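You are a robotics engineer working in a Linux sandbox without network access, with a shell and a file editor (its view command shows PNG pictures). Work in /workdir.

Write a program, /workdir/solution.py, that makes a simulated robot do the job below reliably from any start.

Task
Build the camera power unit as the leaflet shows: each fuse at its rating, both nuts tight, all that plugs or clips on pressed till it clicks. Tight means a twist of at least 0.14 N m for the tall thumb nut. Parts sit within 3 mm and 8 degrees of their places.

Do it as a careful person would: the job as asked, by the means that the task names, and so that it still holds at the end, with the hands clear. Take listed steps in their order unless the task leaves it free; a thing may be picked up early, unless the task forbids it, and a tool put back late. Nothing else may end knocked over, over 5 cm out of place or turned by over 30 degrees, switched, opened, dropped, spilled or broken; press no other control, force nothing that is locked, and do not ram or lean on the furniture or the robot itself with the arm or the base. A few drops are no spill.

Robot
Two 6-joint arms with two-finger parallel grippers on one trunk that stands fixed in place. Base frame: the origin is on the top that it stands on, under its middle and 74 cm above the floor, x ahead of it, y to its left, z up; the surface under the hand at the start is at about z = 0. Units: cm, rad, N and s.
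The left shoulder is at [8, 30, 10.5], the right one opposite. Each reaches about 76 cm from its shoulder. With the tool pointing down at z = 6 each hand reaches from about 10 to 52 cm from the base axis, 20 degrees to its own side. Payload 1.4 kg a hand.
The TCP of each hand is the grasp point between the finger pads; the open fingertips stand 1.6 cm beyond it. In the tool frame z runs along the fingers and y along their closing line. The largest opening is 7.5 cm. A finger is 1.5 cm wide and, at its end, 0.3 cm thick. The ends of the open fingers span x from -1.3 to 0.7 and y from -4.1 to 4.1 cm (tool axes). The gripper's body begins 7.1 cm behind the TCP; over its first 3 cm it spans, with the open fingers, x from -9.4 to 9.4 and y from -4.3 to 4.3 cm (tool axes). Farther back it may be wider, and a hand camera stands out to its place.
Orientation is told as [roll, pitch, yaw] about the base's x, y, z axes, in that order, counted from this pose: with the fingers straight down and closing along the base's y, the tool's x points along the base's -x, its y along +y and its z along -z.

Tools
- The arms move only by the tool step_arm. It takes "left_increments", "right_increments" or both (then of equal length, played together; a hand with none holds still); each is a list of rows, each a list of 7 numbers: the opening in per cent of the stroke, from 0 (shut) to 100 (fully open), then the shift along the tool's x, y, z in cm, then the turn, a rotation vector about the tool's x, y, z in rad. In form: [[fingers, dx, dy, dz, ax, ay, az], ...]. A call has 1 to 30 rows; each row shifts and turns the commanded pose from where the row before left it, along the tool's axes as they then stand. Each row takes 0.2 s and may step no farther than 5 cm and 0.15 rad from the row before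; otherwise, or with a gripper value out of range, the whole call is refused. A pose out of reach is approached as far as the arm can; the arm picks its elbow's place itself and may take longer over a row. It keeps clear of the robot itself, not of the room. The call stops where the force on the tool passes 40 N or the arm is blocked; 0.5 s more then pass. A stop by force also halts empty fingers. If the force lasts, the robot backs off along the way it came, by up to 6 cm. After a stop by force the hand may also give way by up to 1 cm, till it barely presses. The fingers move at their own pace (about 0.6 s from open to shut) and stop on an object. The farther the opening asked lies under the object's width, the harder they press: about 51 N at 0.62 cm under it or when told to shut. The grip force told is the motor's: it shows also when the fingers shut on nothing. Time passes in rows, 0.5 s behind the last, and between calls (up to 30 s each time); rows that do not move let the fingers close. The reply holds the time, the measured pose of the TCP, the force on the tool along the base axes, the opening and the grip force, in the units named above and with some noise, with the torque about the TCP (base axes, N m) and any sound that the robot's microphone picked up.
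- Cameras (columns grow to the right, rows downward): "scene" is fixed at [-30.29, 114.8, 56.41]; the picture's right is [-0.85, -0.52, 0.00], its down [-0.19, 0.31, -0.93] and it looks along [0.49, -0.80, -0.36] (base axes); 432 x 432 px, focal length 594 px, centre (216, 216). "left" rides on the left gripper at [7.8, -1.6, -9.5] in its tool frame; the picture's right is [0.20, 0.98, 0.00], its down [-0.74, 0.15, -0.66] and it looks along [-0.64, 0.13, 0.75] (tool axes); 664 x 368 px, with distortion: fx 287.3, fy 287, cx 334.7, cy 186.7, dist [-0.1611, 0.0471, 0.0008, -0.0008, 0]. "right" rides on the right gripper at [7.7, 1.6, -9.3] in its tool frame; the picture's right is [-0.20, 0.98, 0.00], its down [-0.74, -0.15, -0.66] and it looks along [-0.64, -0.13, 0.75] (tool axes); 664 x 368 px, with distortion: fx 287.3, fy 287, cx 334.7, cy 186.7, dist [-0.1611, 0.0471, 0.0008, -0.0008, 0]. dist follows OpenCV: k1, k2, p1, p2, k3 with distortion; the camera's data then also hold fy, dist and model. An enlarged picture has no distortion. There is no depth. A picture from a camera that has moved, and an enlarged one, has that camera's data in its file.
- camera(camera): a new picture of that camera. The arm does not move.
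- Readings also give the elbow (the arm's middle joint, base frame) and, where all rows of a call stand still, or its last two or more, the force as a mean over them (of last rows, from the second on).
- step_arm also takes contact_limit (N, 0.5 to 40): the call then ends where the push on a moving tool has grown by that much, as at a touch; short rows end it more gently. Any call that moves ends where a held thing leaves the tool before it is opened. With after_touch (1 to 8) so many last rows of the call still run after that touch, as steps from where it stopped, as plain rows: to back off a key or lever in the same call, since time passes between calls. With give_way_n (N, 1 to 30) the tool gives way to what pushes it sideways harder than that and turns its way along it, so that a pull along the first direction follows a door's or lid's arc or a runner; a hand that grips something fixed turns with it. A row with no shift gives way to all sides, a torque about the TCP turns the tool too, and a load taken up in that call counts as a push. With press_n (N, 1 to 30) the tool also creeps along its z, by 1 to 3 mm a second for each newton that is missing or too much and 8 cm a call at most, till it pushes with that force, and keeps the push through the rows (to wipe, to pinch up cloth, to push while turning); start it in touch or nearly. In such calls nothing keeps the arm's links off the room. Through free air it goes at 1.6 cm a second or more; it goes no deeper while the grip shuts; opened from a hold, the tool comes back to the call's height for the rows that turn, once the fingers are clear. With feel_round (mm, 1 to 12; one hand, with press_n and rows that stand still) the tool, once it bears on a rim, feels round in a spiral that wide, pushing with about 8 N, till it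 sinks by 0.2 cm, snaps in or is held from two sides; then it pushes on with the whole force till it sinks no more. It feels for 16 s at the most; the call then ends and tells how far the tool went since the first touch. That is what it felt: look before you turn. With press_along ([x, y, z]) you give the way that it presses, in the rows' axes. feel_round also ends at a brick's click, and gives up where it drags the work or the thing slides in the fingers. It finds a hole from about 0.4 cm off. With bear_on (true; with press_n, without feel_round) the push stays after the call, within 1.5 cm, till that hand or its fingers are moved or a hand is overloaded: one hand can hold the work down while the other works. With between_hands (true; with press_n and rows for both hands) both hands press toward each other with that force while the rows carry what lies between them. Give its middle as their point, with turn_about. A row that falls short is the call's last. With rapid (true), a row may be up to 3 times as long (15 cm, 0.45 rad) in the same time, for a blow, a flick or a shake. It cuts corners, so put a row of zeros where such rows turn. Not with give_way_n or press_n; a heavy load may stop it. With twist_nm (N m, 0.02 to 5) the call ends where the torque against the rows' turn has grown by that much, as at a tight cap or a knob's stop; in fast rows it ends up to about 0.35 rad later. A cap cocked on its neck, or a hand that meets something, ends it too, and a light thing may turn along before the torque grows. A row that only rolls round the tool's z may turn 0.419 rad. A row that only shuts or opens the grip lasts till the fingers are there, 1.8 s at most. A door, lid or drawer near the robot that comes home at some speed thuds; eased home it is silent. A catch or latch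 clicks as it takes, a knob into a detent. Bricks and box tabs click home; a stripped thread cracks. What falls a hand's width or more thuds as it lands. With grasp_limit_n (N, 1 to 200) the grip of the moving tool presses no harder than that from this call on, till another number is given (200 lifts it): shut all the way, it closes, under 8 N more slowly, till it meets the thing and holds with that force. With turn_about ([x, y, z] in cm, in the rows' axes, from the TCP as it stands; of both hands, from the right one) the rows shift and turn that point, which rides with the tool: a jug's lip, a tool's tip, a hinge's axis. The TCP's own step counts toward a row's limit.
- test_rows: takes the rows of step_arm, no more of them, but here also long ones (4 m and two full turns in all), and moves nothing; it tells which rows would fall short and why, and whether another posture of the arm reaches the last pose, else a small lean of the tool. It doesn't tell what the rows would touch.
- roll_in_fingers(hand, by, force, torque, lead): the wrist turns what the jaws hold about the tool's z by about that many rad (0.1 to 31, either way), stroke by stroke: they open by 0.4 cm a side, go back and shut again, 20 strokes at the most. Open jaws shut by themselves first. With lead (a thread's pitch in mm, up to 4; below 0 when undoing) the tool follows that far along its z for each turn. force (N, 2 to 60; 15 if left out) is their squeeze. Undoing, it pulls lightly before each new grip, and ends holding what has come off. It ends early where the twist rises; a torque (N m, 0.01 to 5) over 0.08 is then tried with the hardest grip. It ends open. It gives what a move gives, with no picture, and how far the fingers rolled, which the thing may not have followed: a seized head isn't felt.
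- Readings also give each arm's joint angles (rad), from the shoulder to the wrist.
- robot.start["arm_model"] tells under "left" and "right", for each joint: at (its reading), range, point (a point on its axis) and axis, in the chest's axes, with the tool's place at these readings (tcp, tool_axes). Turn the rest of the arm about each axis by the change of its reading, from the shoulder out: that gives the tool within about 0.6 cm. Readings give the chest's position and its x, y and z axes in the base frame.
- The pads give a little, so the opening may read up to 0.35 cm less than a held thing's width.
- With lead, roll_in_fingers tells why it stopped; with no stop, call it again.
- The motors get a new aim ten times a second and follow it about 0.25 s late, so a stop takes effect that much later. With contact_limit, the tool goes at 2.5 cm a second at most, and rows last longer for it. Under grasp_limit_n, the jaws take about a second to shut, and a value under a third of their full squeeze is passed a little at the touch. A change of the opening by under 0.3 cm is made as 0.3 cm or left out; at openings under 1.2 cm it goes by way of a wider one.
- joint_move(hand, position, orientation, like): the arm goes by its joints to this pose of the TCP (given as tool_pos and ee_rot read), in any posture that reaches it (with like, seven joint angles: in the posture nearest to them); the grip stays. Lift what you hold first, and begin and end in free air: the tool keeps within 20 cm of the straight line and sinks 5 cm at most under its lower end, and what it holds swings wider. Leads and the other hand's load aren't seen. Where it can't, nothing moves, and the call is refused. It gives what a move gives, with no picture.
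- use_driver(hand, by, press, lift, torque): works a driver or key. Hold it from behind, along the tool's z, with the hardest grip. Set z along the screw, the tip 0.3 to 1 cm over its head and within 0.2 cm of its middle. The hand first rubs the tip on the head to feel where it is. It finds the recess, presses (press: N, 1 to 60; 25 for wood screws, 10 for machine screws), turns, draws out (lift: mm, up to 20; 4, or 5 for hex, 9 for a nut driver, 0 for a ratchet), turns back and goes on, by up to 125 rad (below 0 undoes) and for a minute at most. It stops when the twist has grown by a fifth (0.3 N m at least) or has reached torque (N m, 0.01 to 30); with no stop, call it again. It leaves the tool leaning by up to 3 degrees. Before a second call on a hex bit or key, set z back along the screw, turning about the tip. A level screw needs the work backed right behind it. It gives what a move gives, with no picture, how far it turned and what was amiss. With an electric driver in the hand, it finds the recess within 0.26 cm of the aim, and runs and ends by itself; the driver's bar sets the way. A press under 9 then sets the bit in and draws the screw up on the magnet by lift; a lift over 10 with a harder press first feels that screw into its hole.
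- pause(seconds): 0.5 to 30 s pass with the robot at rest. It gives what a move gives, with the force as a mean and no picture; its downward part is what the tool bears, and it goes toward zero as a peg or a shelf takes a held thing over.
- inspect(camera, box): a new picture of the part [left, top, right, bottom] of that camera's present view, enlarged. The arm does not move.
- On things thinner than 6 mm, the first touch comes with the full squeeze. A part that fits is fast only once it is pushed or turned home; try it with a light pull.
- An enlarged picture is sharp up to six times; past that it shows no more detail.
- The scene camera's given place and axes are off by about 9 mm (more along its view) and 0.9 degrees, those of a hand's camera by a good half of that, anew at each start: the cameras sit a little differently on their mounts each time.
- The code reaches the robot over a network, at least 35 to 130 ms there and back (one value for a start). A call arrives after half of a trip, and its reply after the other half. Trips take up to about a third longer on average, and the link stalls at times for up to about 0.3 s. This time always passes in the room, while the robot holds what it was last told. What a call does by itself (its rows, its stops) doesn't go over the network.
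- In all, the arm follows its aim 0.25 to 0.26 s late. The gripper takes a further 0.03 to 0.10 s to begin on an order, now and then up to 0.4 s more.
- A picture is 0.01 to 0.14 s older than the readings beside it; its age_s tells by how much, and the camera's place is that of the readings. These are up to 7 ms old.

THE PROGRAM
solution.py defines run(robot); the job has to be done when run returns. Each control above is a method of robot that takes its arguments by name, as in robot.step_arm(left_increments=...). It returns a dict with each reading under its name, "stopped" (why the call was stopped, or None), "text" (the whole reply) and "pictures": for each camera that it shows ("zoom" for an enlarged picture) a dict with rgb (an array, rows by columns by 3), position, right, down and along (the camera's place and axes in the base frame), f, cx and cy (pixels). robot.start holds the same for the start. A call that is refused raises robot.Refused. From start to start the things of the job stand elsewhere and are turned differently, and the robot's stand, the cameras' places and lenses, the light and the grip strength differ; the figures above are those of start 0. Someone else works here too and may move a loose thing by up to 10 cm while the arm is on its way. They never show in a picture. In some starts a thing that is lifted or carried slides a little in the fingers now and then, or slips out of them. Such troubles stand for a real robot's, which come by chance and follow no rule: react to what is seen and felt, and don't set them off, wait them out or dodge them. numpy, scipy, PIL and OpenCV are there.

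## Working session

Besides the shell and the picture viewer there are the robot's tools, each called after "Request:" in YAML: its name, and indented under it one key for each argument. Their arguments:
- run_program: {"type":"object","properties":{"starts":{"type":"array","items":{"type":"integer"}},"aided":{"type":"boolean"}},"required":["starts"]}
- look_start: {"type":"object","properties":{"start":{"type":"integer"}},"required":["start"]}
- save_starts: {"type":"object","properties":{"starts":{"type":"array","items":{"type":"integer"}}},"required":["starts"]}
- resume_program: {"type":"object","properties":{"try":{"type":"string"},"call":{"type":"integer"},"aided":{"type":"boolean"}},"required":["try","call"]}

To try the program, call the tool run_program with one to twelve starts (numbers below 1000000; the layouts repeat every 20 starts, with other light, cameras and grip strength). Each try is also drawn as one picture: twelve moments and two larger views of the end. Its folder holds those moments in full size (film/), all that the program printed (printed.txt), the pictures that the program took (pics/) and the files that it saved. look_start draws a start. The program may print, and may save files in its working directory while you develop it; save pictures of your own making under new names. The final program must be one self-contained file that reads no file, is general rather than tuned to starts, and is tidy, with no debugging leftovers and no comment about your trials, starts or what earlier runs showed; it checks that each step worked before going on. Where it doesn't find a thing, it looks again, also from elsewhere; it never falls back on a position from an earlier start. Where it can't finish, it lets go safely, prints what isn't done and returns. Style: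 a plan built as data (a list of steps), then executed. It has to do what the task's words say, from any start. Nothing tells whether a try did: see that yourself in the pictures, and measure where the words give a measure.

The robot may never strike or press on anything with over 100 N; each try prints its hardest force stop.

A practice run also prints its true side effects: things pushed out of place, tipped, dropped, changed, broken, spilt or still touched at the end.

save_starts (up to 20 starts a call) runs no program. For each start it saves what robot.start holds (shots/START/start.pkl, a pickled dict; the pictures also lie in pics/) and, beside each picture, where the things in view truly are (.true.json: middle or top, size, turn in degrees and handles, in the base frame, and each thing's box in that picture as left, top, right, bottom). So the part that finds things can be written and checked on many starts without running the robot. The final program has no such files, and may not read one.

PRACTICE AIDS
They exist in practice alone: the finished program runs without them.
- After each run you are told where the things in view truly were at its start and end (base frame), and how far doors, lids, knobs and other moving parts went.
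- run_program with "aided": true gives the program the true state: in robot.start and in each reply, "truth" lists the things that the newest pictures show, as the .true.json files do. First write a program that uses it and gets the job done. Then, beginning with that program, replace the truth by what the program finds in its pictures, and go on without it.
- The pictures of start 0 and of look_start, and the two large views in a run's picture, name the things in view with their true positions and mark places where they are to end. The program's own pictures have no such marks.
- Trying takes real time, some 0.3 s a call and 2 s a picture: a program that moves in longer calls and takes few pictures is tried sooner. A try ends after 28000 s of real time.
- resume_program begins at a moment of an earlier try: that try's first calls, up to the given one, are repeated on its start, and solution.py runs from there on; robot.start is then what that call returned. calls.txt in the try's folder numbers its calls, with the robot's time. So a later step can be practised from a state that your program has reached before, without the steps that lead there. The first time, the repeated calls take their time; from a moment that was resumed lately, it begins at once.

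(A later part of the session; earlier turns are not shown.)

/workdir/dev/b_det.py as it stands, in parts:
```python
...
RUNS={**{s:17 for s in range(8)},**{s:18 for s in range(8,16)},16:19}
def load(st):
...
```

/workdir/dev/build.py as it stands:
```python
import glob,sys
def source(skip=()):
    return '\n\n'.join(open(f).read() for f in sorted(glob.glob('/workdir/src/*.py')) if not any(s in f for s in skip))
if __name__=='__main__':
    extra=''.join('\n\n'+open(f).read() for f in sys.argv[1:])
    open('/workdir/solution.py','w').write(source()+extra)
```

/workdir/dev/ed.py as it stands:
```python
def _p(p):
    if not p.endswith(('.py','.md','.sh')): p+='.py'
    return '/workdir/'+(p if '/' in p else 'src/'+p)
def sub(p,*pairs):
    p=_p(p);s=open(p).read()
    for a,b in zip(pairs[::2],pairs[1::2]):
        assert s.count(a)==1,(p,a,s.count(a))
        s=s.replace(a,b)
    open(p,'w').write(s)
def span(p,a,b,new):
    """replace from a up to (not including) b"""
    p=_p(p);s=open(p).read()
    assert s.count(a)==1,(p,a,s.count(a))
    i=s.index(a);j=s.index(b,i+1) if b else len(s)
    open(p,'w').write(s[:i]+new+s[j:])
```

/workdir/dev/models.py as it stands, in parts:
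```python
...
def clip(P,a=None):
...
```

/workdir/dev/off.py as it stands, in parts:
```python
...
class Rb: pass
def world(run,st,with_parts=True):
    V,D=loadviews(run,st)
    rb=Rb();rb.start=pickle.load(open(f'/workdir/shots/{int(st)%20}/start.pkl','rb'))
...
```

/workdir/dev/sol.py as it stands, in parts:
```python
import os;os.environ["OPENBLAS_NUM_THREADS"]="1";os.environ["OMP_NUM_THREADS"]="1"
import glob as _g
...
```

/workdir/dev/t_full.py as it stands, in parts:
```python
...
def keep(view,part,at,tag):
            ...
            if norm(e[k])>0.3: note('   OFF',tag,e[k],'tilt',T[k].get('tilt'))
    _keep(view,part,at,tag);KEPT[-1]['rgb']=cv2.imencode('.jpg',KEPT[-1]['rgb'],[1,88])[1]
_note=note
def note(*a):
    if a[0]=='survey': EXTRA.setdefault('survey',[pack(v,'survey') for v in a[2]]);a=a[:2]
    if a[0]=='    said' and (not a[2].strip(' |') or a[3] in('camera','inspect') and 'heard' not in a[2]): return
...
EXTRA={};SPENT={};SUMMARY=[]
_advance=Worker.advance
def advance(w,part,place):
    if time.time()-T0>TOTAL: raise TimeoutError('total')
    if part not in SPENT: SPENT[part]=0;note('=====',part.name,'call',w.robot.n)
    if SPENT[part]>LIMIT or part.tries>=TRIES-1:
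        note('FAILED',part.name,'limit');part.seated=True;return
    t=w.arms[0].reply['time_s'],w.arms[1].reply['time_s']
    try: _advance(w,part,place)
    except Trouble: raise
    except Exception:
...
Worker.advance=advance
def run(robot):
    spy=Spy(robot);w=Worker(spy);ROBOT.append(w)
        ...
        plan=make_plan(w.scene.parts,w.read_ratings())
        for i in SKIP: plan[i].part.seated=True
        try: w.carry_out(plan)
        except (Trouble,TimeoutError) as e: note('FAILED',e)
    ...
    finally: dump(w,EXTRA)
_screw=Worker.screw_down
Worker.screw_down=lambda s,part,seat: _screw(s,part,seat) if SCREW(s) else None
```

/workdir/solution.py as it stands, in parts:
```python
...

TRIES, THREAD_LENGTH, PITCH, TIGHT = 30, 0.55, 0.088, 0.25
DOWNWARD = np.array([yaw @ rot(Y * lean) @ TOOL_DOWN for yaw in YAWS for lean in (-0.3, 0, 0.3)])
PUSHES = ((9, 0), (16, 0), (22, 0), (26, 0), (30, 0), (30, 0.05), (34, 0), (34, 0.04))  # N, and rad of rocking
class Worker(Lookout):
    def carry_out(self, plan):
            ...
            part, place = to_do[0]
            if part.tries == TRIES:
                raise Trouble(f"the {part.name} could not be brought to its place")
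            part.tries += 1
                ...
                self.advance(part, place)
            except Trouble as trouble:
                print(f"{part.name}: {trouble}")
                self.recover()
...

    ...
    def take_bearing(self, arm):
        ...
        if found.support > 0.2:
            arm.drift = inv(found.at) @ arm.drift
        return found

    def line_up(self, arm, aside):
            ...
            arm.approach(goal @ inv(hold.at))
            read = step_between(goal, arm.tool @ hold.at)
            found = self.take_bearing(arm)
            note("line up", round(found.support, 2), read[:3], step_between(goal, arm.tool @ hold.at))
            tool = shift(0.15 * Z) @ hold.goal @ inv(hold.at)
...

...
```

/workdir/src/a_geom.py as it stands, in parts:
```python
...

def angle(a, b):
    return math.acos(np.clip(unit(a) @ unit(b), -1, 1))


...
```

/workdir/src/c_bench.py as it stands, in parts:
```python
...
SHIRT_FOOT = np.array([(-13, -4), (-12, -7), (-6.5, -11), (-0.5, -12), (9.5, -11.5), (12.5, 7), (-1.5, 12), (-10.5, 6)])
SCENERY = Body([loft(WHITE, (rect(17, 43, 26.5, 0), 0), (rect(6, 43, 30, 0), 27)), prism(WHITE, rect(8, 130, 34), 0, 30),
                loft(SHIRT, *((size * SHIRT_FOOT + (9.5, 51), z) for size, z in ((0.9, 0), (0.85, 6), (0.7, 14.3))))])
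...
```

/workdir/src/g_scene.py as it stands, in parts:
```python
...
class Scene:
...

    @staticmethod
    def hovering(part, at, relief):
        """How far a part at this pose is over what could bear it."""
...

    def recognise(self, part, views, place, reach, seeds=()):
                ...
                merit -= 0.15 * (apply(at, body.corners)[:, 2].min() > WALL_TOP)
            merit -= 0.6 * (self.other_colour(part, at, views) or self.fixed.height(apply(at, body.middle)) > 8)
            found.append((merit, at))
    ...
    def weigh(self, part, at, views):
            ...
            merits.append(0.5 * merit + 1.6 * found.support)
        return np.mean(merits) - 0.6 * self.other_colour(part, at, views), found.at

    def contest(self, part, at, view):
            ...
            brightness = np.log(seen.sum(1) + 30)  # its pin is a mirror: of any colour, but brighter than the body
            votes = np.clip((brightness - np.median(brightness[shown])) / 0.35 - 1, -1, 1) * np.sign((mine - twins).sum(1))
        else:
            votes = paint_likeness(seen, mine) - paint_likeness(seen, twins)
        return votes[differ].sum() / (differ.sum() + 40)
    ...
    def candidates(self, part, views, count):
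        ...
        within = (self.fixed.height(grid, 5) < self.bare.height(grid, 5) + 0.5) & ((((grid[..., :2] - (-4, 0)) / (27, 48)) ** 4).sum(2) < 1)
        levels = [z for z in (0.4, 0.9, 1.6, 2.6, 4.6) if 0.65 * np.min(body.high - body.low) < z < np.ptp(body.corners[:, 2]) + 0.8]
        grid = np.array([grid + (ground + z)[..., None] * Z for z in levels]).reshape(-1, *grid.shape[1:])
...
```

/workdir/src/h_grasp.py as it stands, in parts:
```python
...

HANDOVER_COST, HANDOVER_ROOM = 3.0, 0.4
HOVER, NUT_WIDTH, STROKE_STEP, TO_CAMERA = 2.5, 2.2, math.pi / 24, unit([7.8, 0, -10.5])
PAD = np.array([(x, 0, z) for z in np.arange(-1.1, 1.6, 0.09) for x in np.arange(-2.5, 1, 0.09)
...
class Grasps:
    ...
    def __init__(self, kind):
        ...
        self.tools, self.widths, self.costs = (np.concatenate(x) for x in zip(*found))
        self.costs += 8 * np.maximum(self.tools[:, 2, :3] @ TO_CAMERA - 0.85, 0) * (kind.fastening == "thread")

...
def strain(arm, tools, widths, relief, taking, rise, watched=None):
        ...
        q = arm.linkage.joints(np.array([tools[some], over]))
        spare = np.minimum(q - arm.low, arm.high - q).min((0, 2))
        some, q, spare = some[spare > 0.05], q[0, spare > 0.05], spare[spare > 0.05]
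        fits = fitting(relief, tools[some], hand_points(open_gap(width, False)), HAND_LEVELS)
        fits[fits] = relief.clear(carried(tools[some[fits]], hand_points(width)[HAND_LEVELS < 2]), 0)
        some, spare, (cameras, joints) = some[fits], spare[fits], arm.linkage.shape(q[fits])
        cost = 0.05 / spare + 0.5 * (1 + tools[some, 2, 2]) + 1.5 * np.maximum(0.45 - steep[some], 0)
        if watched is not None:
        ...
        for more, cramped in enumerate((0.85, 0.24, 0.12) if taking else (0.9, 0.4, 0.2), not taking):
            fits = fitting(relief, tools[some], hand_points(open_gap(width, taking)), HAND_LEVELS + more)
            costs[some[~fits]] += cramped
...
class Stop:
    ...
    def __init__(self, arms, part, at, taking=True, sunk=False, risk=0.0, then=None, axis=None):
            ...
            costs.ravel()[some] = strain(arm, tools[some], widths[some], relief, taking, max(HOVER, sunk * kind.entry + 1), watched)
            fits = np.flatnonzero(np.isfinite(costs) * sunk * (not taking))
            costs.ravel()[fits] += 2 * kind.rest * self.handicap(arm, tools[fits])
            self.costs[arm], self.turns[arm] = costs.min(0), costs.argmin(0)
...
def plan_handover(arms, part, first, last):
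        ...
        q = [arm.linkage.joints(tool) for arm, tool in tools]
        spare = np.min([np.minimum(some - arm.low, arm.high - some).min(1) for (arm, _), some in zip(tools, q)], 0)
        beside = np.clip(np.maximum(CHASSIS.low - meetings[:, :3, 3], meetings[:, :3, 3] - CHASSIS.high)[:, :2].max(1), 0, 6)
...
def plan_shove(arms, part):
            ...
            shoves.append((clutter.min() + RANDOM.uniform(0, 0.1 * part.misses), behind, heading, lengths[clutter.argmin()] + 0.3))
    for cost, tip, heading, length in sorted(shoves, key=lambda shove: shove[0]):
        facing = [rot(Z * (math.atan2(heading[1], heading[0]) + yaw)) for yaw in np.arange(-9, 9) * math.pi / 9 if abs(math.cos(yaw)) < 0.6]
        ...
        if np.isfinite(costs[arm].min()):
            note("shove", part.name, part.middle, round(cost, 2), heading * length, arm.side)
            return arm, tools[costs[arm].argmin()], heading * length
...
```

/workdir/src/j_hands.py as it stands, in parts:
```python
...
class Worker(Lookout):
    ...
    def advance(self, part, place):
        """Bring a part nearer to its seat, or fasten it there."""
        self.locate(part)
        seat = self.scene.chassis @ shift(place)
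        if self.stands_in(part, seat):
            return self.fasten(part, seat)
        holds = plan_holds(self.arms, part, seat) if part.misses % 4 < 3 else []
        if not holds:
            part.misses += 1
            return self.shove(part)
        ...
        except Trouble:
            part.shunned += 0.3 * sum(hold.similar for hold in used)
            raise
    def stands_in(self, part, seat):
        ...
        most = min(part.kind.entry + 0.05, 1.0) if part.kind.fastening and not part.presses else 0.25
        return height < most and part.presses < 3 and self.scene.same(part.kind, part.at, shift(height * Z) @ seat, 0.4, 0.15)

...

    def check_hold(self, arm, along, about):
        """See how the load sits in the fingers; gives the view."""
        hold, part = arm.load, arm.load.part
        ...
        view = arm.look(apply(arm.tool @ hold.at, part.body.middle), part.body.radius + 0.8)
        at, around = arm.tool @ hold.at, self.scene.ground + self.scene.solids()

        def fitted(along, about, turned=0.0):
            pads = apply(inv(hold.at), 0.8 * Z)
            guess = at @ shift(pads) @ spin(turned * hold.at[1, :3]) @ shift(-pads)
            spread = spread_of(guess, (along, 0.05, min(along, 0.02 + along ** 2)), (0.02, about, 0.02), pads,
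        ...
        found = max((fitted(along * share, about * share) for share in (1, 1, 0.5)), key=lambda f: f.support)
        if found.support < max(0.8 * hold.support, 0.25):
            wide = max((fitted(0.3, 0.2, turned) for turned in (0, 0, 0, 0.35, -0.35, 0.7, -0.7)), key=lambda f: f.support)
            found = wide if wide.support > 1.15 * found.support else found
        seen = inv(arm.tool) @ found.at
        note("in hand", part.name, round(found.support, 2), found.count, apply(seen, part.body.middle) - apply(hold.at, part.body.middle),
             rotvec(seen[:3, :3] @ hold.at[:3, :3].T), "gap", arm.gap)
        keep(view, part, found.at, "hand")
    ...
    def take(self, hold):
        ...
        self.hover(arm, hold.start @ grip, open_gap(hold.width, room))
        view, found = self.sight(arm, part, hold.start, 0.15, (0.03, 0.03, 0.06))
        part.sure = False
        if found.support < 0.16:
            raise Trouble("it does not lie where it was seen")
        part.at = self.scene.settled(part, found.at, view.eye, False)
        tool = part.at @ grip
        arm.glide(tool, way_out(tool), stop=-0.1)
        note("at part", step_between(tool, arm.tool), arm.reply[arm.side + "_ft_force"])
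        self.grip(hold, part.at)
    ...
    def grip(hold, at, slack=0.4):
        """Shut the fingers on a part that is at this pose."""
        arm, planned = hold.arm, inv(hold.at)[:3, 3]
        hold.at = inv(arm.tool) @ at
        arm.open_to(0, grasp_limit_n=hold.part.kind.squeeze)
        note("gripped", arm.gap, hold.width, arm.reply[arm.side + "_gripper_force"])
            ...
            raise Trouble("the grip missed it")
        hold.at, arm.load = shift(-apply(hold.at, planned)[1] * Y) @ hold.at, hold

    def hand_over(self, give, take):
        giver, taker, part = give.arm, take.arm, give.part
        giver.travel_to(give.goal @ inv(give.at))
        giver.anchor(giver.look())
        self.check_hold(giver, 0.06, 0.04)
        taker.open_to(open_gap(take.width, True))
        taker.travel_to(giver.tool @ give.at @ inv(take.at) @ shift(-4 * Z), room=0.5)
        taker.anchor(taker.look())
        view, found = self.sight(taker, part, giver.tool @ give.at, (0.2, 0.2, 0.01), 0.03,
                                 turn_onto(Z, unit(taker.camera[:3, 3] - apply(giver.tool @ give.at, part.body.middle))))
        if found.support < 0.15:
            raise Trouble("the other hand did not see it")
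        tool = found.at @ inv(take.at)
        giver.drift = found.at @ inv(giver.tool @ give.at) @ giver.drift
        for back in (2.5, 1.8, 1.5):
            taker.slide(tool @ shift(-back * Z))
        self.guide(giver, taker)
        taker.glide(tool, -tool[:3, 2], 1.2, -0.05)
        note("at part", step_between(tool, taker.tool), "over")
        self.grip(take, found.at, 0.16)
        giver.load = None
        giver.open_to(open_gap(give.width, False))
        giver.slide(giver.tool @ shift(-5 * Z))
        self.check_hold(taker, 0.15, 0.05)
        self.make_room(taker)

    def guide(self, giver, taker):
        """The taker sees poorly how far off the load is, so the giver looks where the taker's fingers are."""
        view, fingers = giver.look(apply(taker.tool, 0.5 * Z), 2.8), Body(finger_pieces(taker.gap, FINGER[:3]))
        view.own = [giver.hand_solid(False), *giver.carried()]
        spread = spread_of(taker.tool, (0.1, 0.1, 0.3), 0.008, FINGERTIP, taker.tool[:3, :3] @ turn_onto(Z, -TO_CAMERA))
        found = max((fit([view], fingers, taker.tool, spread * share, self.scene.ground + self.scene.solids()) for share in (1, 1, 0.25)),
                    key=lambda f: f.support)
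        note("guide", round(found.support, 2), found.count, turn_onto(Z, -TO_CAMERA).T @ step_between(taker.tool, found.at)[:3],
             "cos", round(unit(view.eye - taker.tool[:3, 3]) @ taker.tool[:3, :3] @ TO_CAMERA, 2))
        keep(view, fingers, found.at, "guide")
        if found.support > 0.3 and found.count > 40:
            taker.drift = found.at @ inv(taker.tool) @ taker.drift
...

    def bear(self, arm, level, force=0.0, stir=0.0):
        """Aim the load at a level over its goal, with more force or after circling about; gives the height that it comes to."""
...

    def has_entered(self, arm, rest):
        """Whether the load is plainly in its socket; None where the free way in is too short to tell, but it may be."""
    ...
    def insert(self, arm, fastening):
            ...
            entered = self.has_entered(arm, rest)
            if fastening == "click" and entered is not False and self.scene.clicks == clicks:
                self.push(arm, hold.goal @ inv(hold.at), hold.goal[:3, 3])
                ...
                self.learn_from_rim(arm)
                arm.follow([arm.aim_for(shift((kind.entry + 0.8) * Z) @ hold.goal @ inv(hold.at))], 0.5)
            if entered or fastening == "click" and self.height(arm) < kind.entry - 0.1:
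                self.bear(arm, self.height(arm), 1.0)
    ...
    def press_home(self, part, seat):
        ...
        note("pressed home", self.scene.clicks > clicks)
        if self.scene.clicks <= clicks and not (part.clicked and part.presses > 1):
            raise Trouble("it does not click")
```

```bash
cd /workdir/dev; cat > e7.py <<'E'
from ed import *
# buzzer's pin counts only where an end shows; the strip before the leaflet holds nothing
sub('g_scene',
'''            votes = np.clip((brightness - np.median(brightness[shown])) / 0.35 - 1, -1, 1) * np.sign((mine - twins).sum(1))
''','''            votes = np.clip((brightness - np.median(brightness[shown])) / 0.35 - 1, -1, 1) * np.sign((mine - twins).sum(1))
            votes *= np.clip(abs(unit(view.eye - at[:3, 3]) @ at[:3, 2]) / 0.3 - 1, 0, 1)
''',
'''(self.other_colour(part, at, views) or self.fixed.height(apply(at, body.middle)) > 8)''','''(self.other_colour(part, at, views) or self.walled_off(apply(at, body.middle)))''',
'''np.mean(merits) - 0.6 * self.other_colour(part, at, views), found.at''','''np.mean(merits) - 0.6 * (self.other_colour(part, at, views) or self.walled_off(apply(at, part.body.middle))), found.at''',
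'''    @staticmethod
    def remoteness(places):''','''    def walled_off(self, places):
        """Whether places are in something tall, or in the gap between the job board and the leaflet."""
        return (self.fixed.height(places) > 8) | (places[..., 0] > BOARD.high[0]) & (np.abs(places[..., 1]) < LEAFLET_WIDTH / 2)

    @staticmethod
    def remoteness(places):''',
'''        levels = [z for z in (0.4,''','''        within &= ~self.walled_off(grid)
        levels = [z for z in (0.4,''')
sub('c_bench','SCENERY = Body([loft(WHITE, (rect(17, 43, 26.5, 0), 0), (rect(6, 43, 30, 0), 27)), prism(WHITE, rect(8, 130, 34), 0, 30),',
'LEAFLET_WIDTH = 43\nSCENERY = Body([loft(WHITE, (rect(17, LEAFLET_WIDTH, 26.5), 0), (rect(6, LEAFLET_WIDTH, 30), 27)), prism(WHITE, rect(8, 130, 34), 0, 30),')
# planner
sub('h_grasp',
'self.costs += 8 * np.maximum(','self.costs += 30 * np.maximum(',
'''        spare = np.minimum(q - arm.low, arm.high - q).min((0, 2))
''','''        spare = np.minimum(q - arm.low - ELBOW_SPARE, arm.high - q).min((0, 2))
''',
'''        some, spare, (cameras, joints) = some[fits], spare[fits], arm.linkage.shape(q[fits])
        cost = 0.05 / spare + 0.5''','''        some, spare, (cameras, joints) = some[fits], spare[fits], arm.linkage.shape(q[fits])
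        cost = 0.05 / spare + 1.5 * np.maximum(1.25 - q[fits, 2], 0) + 0.5''',
'HANDOVER_COST, HANDOVER_ROOM = 3.0, 0.4\n','HANDOVER_COST, HANDOVER_ROOM, ELBOW_SPARE = 3.0, 0.4, np.array([0, 0, 0.28, 0, 0, 0])\n',
'''            fits = np.flatnonzero(np.isfinite(costs) * sunk * (not taking))
            costs.ravel()[fits] += 2 * kind.rest * self.handicap(arm, tools[fits])''',
'''            fits = np.flatnonzero(np.isfinite(costs) * (sunk and not taking and kind.fastening == "click"))
            costs.ravel()[fits] += (0.3 + 1.4 * kind.rest) * self.handicap(arm, tools[fits])''',
'spare = np.min([np.minimum(some - arm.low, arm.high - some)','spare = np.min([np.minimum(some - arm.low - ELBOW_SPARE, arm.high - some)')
sub('j_hands',
'''        self.locate(part)
        seat = self.scene.chassis @ shift(place)
''','''        seat = self.scene.chassis @ shift(place)
        if part.at is None and part.last_seen is not None and norm((part.last_seen - seat[:3, 3])[:2]) < 2.5:
            part.at = seat
        self.locate(part)
        seat = self.scene.chassis @ shift(place)
''',
'part.shunned += 0.3 *','part.shunned += 0.5 *',
'''        return height < most and part.presses < 3 and self.scene.same(part.kind, part.at, shift(height * Z) @ seat, 0.4, 0.15)''',
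'''        aside = 0.25 if part.presses else 0.4
        return height < most and part.presses < 2 and self.scene.same(part.kind, part.at, shift(height * Z) @ seat, aside, 0.15)''',
# in-hand refit
'''    def check_hold(self, arm, along, about):
        """See how the load sits in the fingers; gives the view."""''','''    def check_hold(self, arm, along, about):
        """See how the load sits in the fingers; gives the view. Unless little doubt is given, it may have turned far."""''',
'''        at, around = arm.tool @ hold.at, self.scene.ground + self.scene.solids()

        def fitted(along, about, turned=0.0):
            pads = apply(inv(hold.at), 0.8 * Z)
''','''        at, around, pads = arm.tool @ hold.at, self.scene.ground + self.scene.solids(), apply(inv(hold.at), 0.8 * Z)

        def fitted(along, about, turned=0.0):
''',
'''        if found.support < max(0.8 * hold.support, 0.25):
            wide = max((fitted(0.3, 0.2, turned) for turned in (0, 0, 0, 0.35, -0.35, 0.7, -0.7)), key=lambda f: f.support)
            found = wide if wide.support > 1.15 * found.support else found
''','''        if found.support < max(0.8 * hold.support, 0.25):
            turns = (0, 0, 0, 0.35, -0.35, 0.7, -0.7)[:7 if about > 0.03 else 2]
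            found = max([found] + [wide for wide in (fitted(0.3, 0.2, turned) for turned in turns)
                                   if wide.support > 1.2 * found.support and norm(apply(wide.at, pads) - apply(at, pads)) < 0.9],
                        key=lambda f: f.support)
''',
# take: along a flat line of sight the earlier pose is the better one
'''        view, found = self.sight(arm, part, hold.start, 0.15, (0.03, 0.03, 0.06))
        part.sure = False
        if found.support < 0.16:
            raise Trouble("it does not lie where it was seen")
        part.at = self.scene.settled(part, found.at, view.eye, False)
''','''        view, found = self.sight(arm, part, hold.start, 0.15, (0.03, 0.03, 0.06))
        part.sure = False
        if found.support < 0.16:
            raise Trouble("it does not lie where it was seen")
        before, sight = part.middle, unit(view.eye - part.middle)
        part.at = self.scene.settled(part, found.at, view.eye, False)
        part.at = shift(np.clip(1 - sight[2] / 0.6, 0, 0.7) * ((before - part.middle) @ sight) * sight) @ part.at
''')
span('j_hands','    def hand_over(self, give, take):','    def guide(self','''    def hand_over(self, give, take):
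        giver, taker = give.arm, take.arm
        giver.travel_to(give.goal @ inv(give.at))
        giver.anchor(giver.look())
        self.check_hold(giver, 0.06, 0.04)
        taker.open_to(open_gap(take.width, True))
        taker.travel_to(giver.tool @ give.at @ inv(take.at) @ shift(-4 * Z), room=0.5)
        try:
            self.reach_for(give, take, 0.08)
        except Trouble:
            self.check_hold(giver, 0.1, 0.1)
            taker.slide(giver.tool @ give.at @ inv(take.at) @ shift(-4 * Z))
            self.reach_for(give, take, 0.3)
        giver.load = None
        giver.open_to(open_gap(give.width, False))
        giver.slide(giver.tool @ shift(-5 * Z))
        self.check_hold(taker, 0.15, 0.05)
        self.make_room(taker)

    def reach_for(self, give, take, deeper):
        """Grip the load of the other hand."""
        giver, taker, part = give.arm, take.arm, give.part
        taker.anchor(taker.look())
        at = giver.tool @ give.at
        found = self.sight(taker, part, at, (0.2, 0.2, 0.01), 0.03, turn_onto(Z, unit(taker.camera[:3, 3] - apply(at, part.body.middle))))[1]
        if found.support < 0.15:
            raise Trouble("the other hand did not see it")
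        tool, giver.drift = found.at @ inv(take.at), found.at @ inv(at) @ giver.drift
        for back in (2.5, 1.5):
            taker.slide(tool @ shift(-back * Z))
        if abs((giver.tool[:3, :3] @ TO_CAMERA) @ (taker.tool[:3, :3] @ TO_CAMERA)) < 0.38:
            self.guide(giver, taker)
        taker.glide(tool, -tool[:3, 2], 1.2, -deeper)
        note("at part", step_between(tool, taker.tool), "over")
        self.grip(take, found.at, 0.16)

''')
span('j_hands','    def bear(self','    def has_entered','''    def bear(self, arm, level, force=0.0, stir=0.0, aside=np.zeros(3)):
        """Aim the load at a level over its goal, with more force or after circling about; gives the height that it comes to."""
        hold = arm.load
        goal = shift(aside + max(level, -0.25) * Z) @ hold.goal
        circle = [shift(stir * math.cos(a), stir * math.sin(a), 0) @ goal @ spin(Z * 0.05 * stir * math.sin(2 * a))
                  for a in np.arange(10 * (stir > 0)) * math.pi / 3]
        arm.follow([arm.aim_for(at @ inv(hold.at), force) for at in circle + [goal]], 1.5 if force or stir else 0.3)
        note("  bear", round(level, 2), round(force), stir, "->", step_between(hold.goal, arm.tool @ hold.at), arm.reply[arm.side + "_ft_force"])
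        if not self.still_held(arm):
            raise Trouble("it slipped out of the fingers")
        return self.height(arm)

    def sink(self, arm, rest):
        """Let the load down under a light push, if it will go to the height where it should rest."""
        height, stirs, aside, hold = self.height(arm), [0.3, 0.55], np.zeros(3), arm.load
        while True:
            before, height = height, self.bear(arm, max(height - 0.85, rest - 0.4), aside=aside)
            while height > max(before - 0.4, rest + 0.25) and stirs:
                height = self.bear(arm, min(height, before) - 0.5, stir=stirs.pop(0))
            if height > before - 0.4 or height < rest + 0.2:
                return
            aside = np.clip(aside - 0.6 * (arm.tool @ hold.at - hold.goal)[:3, 3] * (1, 1, 0), -0.25, 0.25)

''')
sub('j_hands',
'''            if fastening == "click" and entered is not False and self.scene.clicks == clicks:''',
'''            if fastening == "click" and self.scene.clicks == clicks and (entered is None or entered and arm.strength(arm.tool) > 22):''',
'''                arm.follow([arm.aim_for(shift((kind.entry + 0.8) * Z) @ hold.goal @ inv(hold.at))], 0.5)
''','''                arm.follow([arm.aim_for(shift(np.clip(kind.entry + 0.8 - self.height(arm), 0.8, kind.entry + 1) * Z) @ arm.tool)], 0.5)
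''',
'''        if self.scene.clicks <= clicks and not (part.clicked and part.presses > 1):''','''        if self.scene.clicks <= clicks and not part.clicked:''')
E
python3 e7.py; grep -n "lru_cache" ../src/*.py | cut -c1-120; free -m | head -3; sed -n 1,200p ../src/a_geom.py | head -30
```

```text
../src/c_bench.py:80:@functools.lru_cache(None)
../src/d_vision2.py:55:looks = functools.lru_cache(None)(Looks)
../src/h_grasp.py:43:grasps = functools.lru_cache(None)(Grasps)
               total        used        free      shared  buff/cache   available
Mem:            3984         382        3546          13         300        3601
Swap:              0           0           0
import collections
import contextlib
import functools
import itertools
import math
import re

import cv2
import numpy as np
from scipy.spatial import ConvexHull
from scipy.spatial.transform import Rotation

# ======================================================================== poses
# A pose is a 4 x 4 matrix; lengths are in cm.

EYE = np.eye(4)
X, Y, Z = np.eye(3)
TOOL_DOWN = np.diag([-1.0, 1.0, -1.0])
GOLDEN = math.pi * (3 - math.sqrt(5))
RANDOM = np.random.default_rng(1)


def pose(turn=None, at=(0, 0, 0)):
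    m = np.eye(4)
    if turn is not None:
        m[:3, :3] = turn
    m[:3, 3] = at
    return m
```

```bash
cd /workdir/dev; cat > final.py <<'E'
"""Build the tidy solution: python3 final.py [out]"""
import ast,sys,re,builtins
from build import source
def strip(src):
    t=ast.parse(src);lines=src.split('\n');drop=set()
    for n in ast.walk(t):
        if isinstance(n,ast.Expr) and isinstance(n.value,ast.Call) and getattr(n.value.func,'id',None) in('note','keep') \
           or isinstance(n,ast.FunctionDef) and n.name in('note','keep','said') \
           or isinstance(n,ast.Assign) and getattr(n.targets[0],'id',None)=='KEPT':
            drop|=set(range(n.lineno-1,n.end_lineno))
    drop|={i for i,l in enumerate(lines) if l.endswith('# dev')}
    s='\n'.join(l for i,l in enumerate(lines) if i not in drop)
    return re.sub(r'\n{4,}','\n\n\n',s).rstrip('\n')+'\n'
def lint(src):
    t=ast.parse(src)
    used={n.id for n in ast.walk(t) if isinstance(n,ast.Name) and isinstance(n.ctx,ast.Load)}|{n.attr for n in ast.walk(t) if isinstance(n,ast.Attribute) and isinstance(n.ctx,ast.Load)}
    defined=set(dir(builtins))
    for n in ast.walk(t):
        if isinstance(n,(ast.FunctionDef,ast.ClassDef)):
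            defined.add(n.name)
            if n.name not in used and not n.name.startswith('__') and n.name!='run': print('unused def',n.name)
        elif isinstance(n,ast.Name) and isinstance(n.ctx,ast.Store): defined.add(n.id)
        elif isinstance(n,ast.arg): defined.add(n.arg)
        elif isinstance(n,ast.alias): defined.add((n.asname or n.name).split('.')[0])
        elif isinstance(n,ast.ExceptHandler) and n.name: defined.add(n.name)
        if isinstance(n,ast.Attribute) and isinstance(n.ctx,ast.Store) and n.attr not in used: print('unused attr',n.attr)
        if isinstance(n,ast.FunctionDef):
            loads={m.id for m in ast.walk(n) if isinstance(m,ast.Name) and isinstance(m.ctx,ast.Load)}
            x={m.id for m in ast.walk(n) if isinstance(m,ast.Name) and isinstance(m.ctx,ast.Store)}|{a.arg for a in n.args.args}
            x-=loads|{'_','self'}
            if x: print('unused in',n.name,x)
    print('undefined',{n.id for n in ast.walk(t) if isinstance(n,ast.Name) and n.id not in defined})
    print('unused globals',[m.id for n in t.body if isinstance(n,ast.Assign) for m in ast.walk(n) if isinstance(m,ast.Name) and isinstance(m.ctx,ast.Store) and m.id not in used])
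    L=src.split('\n');print(len(L),'lines; over 140:',sum(len(l)>140 for l in L),'over 120:',sum(len(l)>120 for l in L))
if __name__=='__main__':
    s=strip(source());lint(s);open(sys.argv[1] if sys.argv[1:] else '/workdir/solution.py','w').write(s)
E
python3 - <<'E'
from ed import *
sub('j_hands',
'''            if part.tries == TRIES:
''','''            if part.tries == TRIES or max(arm.reply["time_s"] for arm in self.arms) > PATIENCE:
''',
'''            except Trouble as trouble:
                print(f"{part.name}: {trouble}")''','''            except (Trouble, ValueError) as trouble:
                print(f"{part.name}: {trouble}")''',
'TRIES, THREAD_LENGTH, PITCH, TIGHT = 30, 0.55, 0.088, 0.25\n','TRIES, PATIENCE = 30, 4200  # for one part, and seconds for the job\nTHREAD_LENGTH, PITCH, TIGHT = 0.55, 0.088, 0.25\n',
'read = step_between(goal, arm.tool @ hold.at)\n','read = step_between(goal, arm.tool @ hold.at)  # dev\n',
'''            found = self.take_bearing(arm)
            note("line up", round(found.support, 2), read[:3]''','''            self.take_bearing(arm)
            note("line up", read[:3]''',
'''            arm.drift = inv(found.at) @ arm.drift
        return found
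''','''            arm.drift = inv(found.at) @ arm.drift
        note("  bearing", round(found.support, 2)) if found.support < 0.3 else None  # dev
''')
E
python3 final.py /tmp/f.py; grep -n "open_gap(.*\(True\|False\|taking\)" ../src/*.py | cut -c1-60; sed -n 62,100p ../src/c_bench.py | cut -c1-150; grep -n "class Body" -A32 ../src/b_solid.py | cut -c1-140
```

```text
unused def angle
unused in plan_shove {'cost'}
undefined set()
unused globals []
2635 lines; over 140: 14 over 120: 121
../src/h_grasp.py:73:        some = some[fitting(relief, too
../src/h_grasp.py:79:        fits = fitting(relief, tools[so
../src/h_grasp.py:89:            fits = fitting(relief, tool
../src/j_hands.py:201:            arm.open_to(max(open_gap(h
../src/j_hands.py:211:        taker.open_to(open_gap(take.wi
../src/j_hands.py:220:        giver.open_to(open_gap(give.wi
../src/j_hands.py:307:        arm.open_to(open_gap(hold.widt

# height, back, front, inner face, outer face at the back and at the front
FINGER = ((1.6, -0.53, 0.7, 0.04, 0.33, 0.33), (-1.16, -2.5, 0.9, 0.04, 0.3, 0.69), (-4.5, -4.9, 1.0, 0.26, 0.6, 2.0),
          (-5.6, -9.6, 1.0, 0.3, 2.6, 2.5), (-6.9, -9.6, 1.0, 0.3, 2.6, 2.6))
FINGERTIP = np.array([0.08, 0, 1.6])
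PALM = [prism(DARK, rect(10.2, 8.6, -4.3), -9.2, -6.6), prism(DARK, ring(2.9, -4.4, 0, 8), -19.5, -9.2),
        prism(DARK, rect(2.2, 4, -8), -11.6, -9.2)]
CAMERA_MOUNT = [loft(DARK, (rect(0.8, 6, 8.4), -12.6), (rect(3.4, 6, 8.4), -10.8), (rect(0.8, 6, 8.4), -9.1)),
                prism(DARK, rect(9, 3, 3), -12.6, -10.6)]


def finger_pieces(gap, sections=FINGER):
    def level(side, z, back, front, inner, outer_back, outer_front):
        return np.c_[[front, back, back, front], side * (gap / 2 + np.array([inner, inner, outer_back, outer_front]))], z

    return [loft(DARK, level(side, *a), level(side, *b)) for side in (1, -1) for a, b in zip(sections, sections[1:])]


@functools.lru_cache(None)
def hand(gap, with_camera=True):
    return Body(finger_pieces(gap) + PALM + (CAMERA_MOUNT if with_camera else []))


PALM_POINTS = Body(PALM + CAMERA_MOUNT).outline(1.5)
FINGER_POINTS = np.vstack([Body(finger_pieces(2.0, FINGER[:2])).outline(0.45), Body(finger_pieces(2.0, FINGER[1:])).outline(1.0)])
HAND_HULL = Body(finger_pieces(4.0) + PALM + CAMERA_MOUNT).outline(5.0)
HAND_OUTLINE = np.r_[np.flatnonzero(FINGER_POINTS[:, 2] > -1.2), np.arange(0, len(FINGER_POINTS) + len(PALM_POINTS), 3)]
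HAND_LEVELS = np.r_[np.digitize(-FINGER_POINTS[:, 2], [-0.3, 1.3, 3]) + 1, np.full(len(PALM_POINTS), 5)]


def hand_points(gap):
    return np.vstack([FINGER_POINTS + np.sign(FINGER_POINTS[:, 1:2]) * Y * (gap / 2 - 1), PALM_POINTS])
25:class Body:
26-    def __init__(self, pieces):
27-        self.pieces = pieces
28-        self.corners = np.vstack([p.corners for p in pieces if p.solid])
29-        self.low, self.high = self.corners.min(0), self.corners.max(0)
30-        self.middle, self.radius = (self.low + self.high) / 2, norm(self.high - self.low) / 2
31-        self.centres = np.array([(p.low + p.high) / 2 for p in pieces])
32-        self.radii = np.array([norm(p.high - p.low) / 2 for p in pieces])
33-        self.ends = np.array([(p.corners[a], p.corners[b]) for p in pieces for a, b, _, _ in p.edges])
34-        self.sides = np.array([(p.planes[f], p.planes[g]) for p in pieces for _, _, f, g in p.edges])
35-        self.owner = np.array([i for i, p in enumerate(pieces) for _ in p.edges])
36-        self.bend = (self.sides[:, 0, :3] * self.sides[:, 1, :3]).sum(1)
37-        self.rounding = np.array([p.rounding for p in pieces])[self.owner] * (self.bend < 0.85)
38-
39-    def cast(self, origin, rays):
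40-        """For unit rays from one origin: distance, normal and colour of the first hit."""
41-        reach, normal, colour = np.full(len(rays), np.inf), np.zeros((len(rays), 3)), np.zeros((len(rays), 3))
42-        to = self.centres - origin
43-        cone = np.sqrt(np.maximum((to * to).sum(1) - self.radii ** 2, 0))
44-        near = (to @ rays.T > cone[:, None]) | (cone == 0)[:, None]
45-        for i in np.flatnonzero(near.any(1)):
46-            piece, idx = self.pieces[i], np.flatnonzero(near[i])
47-            slope = piece.planes[:, :3] @ rays[idx].T
48-            slope[slope == 0] = 1e-12
49-            t = -(piece.planes[:, :3] @ origin + piece.planes[:, 3])[:, None] / slope
50-            entering = np.where(slope < 0, t, -np.inf)
51-            enter, leave = entering.max(0), np.where(slope > 0, t, np.inf).min(0)
52-            hit = (enter < leave) & (enter > 0) & (enter < reach[idx])
53-            idx = idx[hit]
54-            reach[idx], colour[idx] = enter[hit], piece.colour
55-            normal[idx] = piece.planes[entering[:, hit].argmax(0), :3]
56-        return reach, normal, colour
57-
```

```bash
cd /workdir/dev; python3 - <<'E'
from ed import *
import re
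s=open('/workdir/src/a_geom.py').read();i=s.index('def angle(');j=s.index('\n\n\n',i);print(s[i:j]);open('/workdir/src/a_geom.py','w').write(s[:i]+s[j+3:])
sub('h_grasp','for cost, tip, heading, length in sorted','for _, tip, heading, length in sorted','part.middle, round(cost, 2), heading','part.middle, heading')
for f in('h_grasp','j_hands'):
    p=f'/workdir/src/{f}.py';s=open(p).read()
    s=re.sub(r'(open_gap\([\w.]+), True\)',r'\1, 1)',s);s=re.sub(r'(open_gap\([\w.]+), False\)',r'\1, 0)',s);s=s.replace('open_gap(width, taking)','open_gap(width, int(taking))')
    open(p,'w').write(s)
s=open('t_full.py').read()
a=s.index("    _keep(view,part,at,tag);KEPT")
s=s[:a]+"    _keep(view,part,at,tag);d=KEPT.pop();d['rgb']=cv2.imencode('.jpg',d['rgb'],[1,88])[1]\n    with open('kept.pkl','ab') as f: pickle.dump(d,f)\n"+s[s.index('_note=note'):]
s=s.replace("    if a[0]=='survey': EXTRA.setdefault('survey',[pack(v,'survey') for v in a[2]]);a=a[:2]","    if a[0]=='survey': pickle.dump([pack(v,'survey') for v in a[2]],open('survey.pkl','wb'));a=a[:2]")
a=s.index("_advance=Worker.advance");b=s.index("def run(robot)")
s=s[:a]+'''_advance=Worker.advance
def advance(w,part,place):
    if part.tries==1: note('=====',part.name,'call',w.robot.n);dump(w,EXTRA)
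    try: _advance(w,part,place)
    except Trouble: raise
    except Exception:
        note('FAILED',part.name,traceback.format_exc()[-600:]);raise Trouble('bug')
Worker.advance=advance
'''+s[b:s.index("_screw=Worker")]
s=s.replace("        for i in SKIP: plan[i].part.seated=True\n","")
open('t_full.py','w').write(s)
E
grep -n "def loadviews" -A4 tools.py; grep -n "def views_of" -A6 stock.py | cut -c1-160; python3 final.py /tmp/f.py; (python3 b_plan.py 3 4 7 >o1 2>e1.txt &) ; python3 b_plan.py 9 6 16 > o2 2>e2.txt; sleep 15; cat e1.txt e2.txt | cut -c1-260
```

```text
def angle(a, b):
    return math.acos(np.clip(unit(a) @ unit(b), -1, 1))
101:def loadviews(run,start="*"):
102-    D=pickle.load(open(glob.glob(f'/workdir/runs/{run:03d}_start{start}/views.pkl')[0],'rb'));return [unpack(d) for d in D['V']],D
103-import glob
104-def topdown(v,x0,x1,y0,y1,z,s=30,grid=1):
105-    xs=np.arange(x1,x0,-1/s);ys=np.arange(y1,y0,-1/s)
8:def views_of(w,D):
9-    out=[]
10-    for d in D['survey']:
11-        v=unpack(d);v.arm=w.arms[v.side=='right'];v.oddities=None
12-        v.own=[(hand(round(max(v.gap,0),1),False),v.hand)]+list(zip([hand(7.5),UPPER_LINK,FORE_LINK,WRIST_LINK],v.others))
13-        out.append(v)
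14-    return out
undefined set()
unused globals []
2631 lines; over 140: 14 over 120: 121
3 71 ll L l r r Rr Ll l^Ll l lLl >l >l >r >r >r r rl
4 65 ll L r >l r >l l [10 A fuse [-0.2 34.3  1.3] up [-1.   0.  -0.2] shove [-4.   0.7  0. ]] lLl l rl >r ll >l >r r rl
7 72 l L l Rr Rr Rr lLl >r lLl l >l >r r^rll >r >r r >l
rss 723 MB
9 97 ll lL lR >l [buzzer [  5.5 -38.6   1.5] up [ 0.  -0.7 -0.7] shove [-4.2 -0.7  0. ]] >l >r >r l [5 A fuse [-3.7 27.5  1.4] up [-1.  -0.1  0.2] shove [1.2 2.  0. ]] >l >r >l >l Ll r >l
6 75 >r lR lR rr rr >l Ll lr >r [5 A fuse [ 0.7 29.6  1.2] up [-1.  -0.   0.1] shove [ 2.8 -0.5  0. ]] >l l >l >l Ll r >l
16 70 l l l >l r >l Ll l l^Ll >r rl Ll >r >l >r r R
rss 900 MB
```

```bash
cd /workdir/dev; python3 - <<'E'
from ed import *
sub('j_hands','''        arm, planned = hold.arm, inv(hold.at)[:3, 3]
        hold.at = inv(arm.tool) @ at
''','''        arm, planned = hold.arm, inv(hold.at)[:3, 3]
        held = inv(arm.tool) @ at
''','''        hold.at, arm.load = shift(-apply(hold.at, planned)[1] * Y) @ hold.at, hold''','''        hold.at, arm.load = shift(-apply(held, planned)[1] * Y) @ held, hold''')
s=open('tools.py').read()
s=s.replace("""[0],'rb'));return [unpack(d) for d in D['V']],D""","""[0],'rb'));d=glob.glob(f'/workdir/runs/{run:03d}_start{start}')[0]
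    if os.path.exists(d+'/kept.pkl'):
        f=open(d+'/kept.pkl','rb');D['survey']=pickle.load(open(d+'/survey.pkl','rb'))
        with contextlib.suppress(EOFError):
            while True: D['V'].append(pickle.load(f))
    return [unpack(d) for d in D['V'] if want is None or want(d)],D""").replace('def loadviews(run,start="*"):','def loadviews(run,start="*",want=None):')
open('tools.py','w').write(s)
s=open('off.py').read().replace("V,D=loadviews(run,st)","V,D=loadviews(run,st,want)").replace("with_parts=True):","with_parts=True,want=None):");open('off.py','w').write(s)
E
cat > x_stroke.py <<'E'
from b_det import *
import sol
for st in map(int,sys.argv[1:]):
    w,V,D=world(RUNS[st],st,False,lambda d:False);P=w.scene.parts
    m=[p for p in P if p.kind is MODULE][0];m.at=shift(4.6,5.7,1.5);N=[p for p in P if p.kind is NUT];out=[]
    for n,(x,y) in zip(N,STUDS):
        n.at=shift(x,y,2.25);arm,t=plan_stroke(w.arms,n,shift(x,y,1.7));out.append((arm.side[0],len(t),round(math.acos(-t[0,2,2]),2)));n.at=shift(x,y,1.7)
    print(st,w.arms[0].linkage.foot[:2,3].round(),out)
E
timeout 300 python3 x_stroke.py 0 1 2 3 4 5 6 7 8 9 10 11 12 13 14 15 16
```

```text
0 [-30.  20.] [('l', 26, 0.0), ('l', 26, 0.13)]
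1 [-29.  27.] [('l', 22, 0.26), ('r', 26, 0.13)]
2 [-23.  24.] [('l', 26, 0.0), ('l', 26, 0.13)]
3 [-35.  36.] [('l', 26, 0.0), ('l', 21, 0.26)]
4 [-31.  30.] [('l', 26, 0.13), ('r', 20, 0.26)]
5 [-26.  33.] [('l', 26, 0.0), ('r', 26, 0.0)]
6 [-28.  30.] [('l', 24, 0.13), ('r', 23, 0.26)]
7 [-30.  26.] [('l', 26, 0.0), ('l', 22, 0.13)]
8 [-30.  32.] [('l', 26, 0.13), ('r', 24, 0.13)]
9 [-29.  24.] [('l', 26, 0.0), ('l', 22, 0.26)]
10 [-24.  31.] [('l', 26, 0.0), ('r', 26, 0.13)]
11 [-25.  34.] [('l', 26, 0.0), ('r', 26, 0.0)]
12 [-20.  24.] [('l', 26, 0.0), ('l', 26, 0.0)]
13 [-27.  28.] [('l', 24, 0.13), ('r', 23, 0.39)]
14 [-27.  30.] [('l', 26, 0.0), ('l', 26, 0.0)]
15 [-30.  33.] [('l', 26, 0.0), ('l', 20, 0.39)]
16 [-30.  31.] [('l', 26, 0.13), ('r', 20, 0.26)]
```

```bash
cd /workdir; python3 dev/build.py dev/t_run.py dev/t_full.py; python3 - <<'E'
import sys;sys.path.insert(0,'/workdir/dev')
import final;final.lint(open('/workdir/solution.py').read())
E
tail -32 solution.py | cut -c1-150
```

```text
undefined set()
unused globals ['exec_', 'SPENT']
2766 lines; over 140: 23 over 120: 139
        if T:
            e=[apply(at,part.body.middle)-np.array(t['centre'])-to_bench(w) for t in T];k=np.argmin(np.linalg.norm(e,axis=1))
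            if norm(e[k])>0.3: note('   OFF',tag,e[k],'tilt',T[k].get('tilt'))
    _keep(view,part,at,tag);d=KEPT.pop();d['rgb']=cv2.imencode('.jpg',d['rgb'],[1,88])[1]
    with open('kept.pkl','ab') as f: pickle.dump(d,f)
_note=note
def note(*a):
    if a[0]=='survey': pickle.dump([pack(v,'survey') for v in a[2]],open('survey.pkl','wb'));a=a[:2]
    if a[0]=='    said' and (not a[2].strip(' |') or a[3] in('camera','inspect') and 'heard' not in a[2]): return
    _note(*a)
EXTRA={};SPENT={};SUMMARY=[]
_advance=Worker.advance
def advance(w,part,place):
    if part.tries==1: note('=====',part.name,'call',w.robot.n);dump(w,EXTRA)
    try: _advance(w,part,place)
    except Trouble: raise
    except Exception:
        note('FAILED',part.name,traceback.format_exc()[-600:]);raise Trouble('bug')
Worker.advance=advance
def run(robot):
    spy=Spy(robot);w=Worker(spy);ROBOT.append(w)
    try:
        w.get_bearings();w.take_stock();EXTRA.update(stock=[p.at for p in w.scene.parts],truth=list(spy.things),off=to_bench(w))
        for p in w.scene.parts if spy.things else []:
            e=[norm(p.middle-np.array(t['centre'])-to_bench(w)) for t in spy.things if NAMES.get(t['name']) is p.kind and p.at is not None]
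            if min(e,default=9)>0.8: note('STOCK wrong',p.name,None if p.at is None else p.middle);SUMMARY.append('stock:'+p.name)
        plan=make_plan(w.scene.parts,w.read_ratings())
        try: w.carry_out(plan)
        except (Trouble,TimeoutError) as e: note('FAILED',e)
        w.withdraw();note('DONE',*SUMMARY,*[f'{p.name}*{p.misses}' for p in w.scene.parts if p.misses],'cpu',round(time.process_time()),'MB',__import_
    except Exception: note('FAILED',traceback.format_exc()[-700:])
    finally: dump(w,EXTRA)
```

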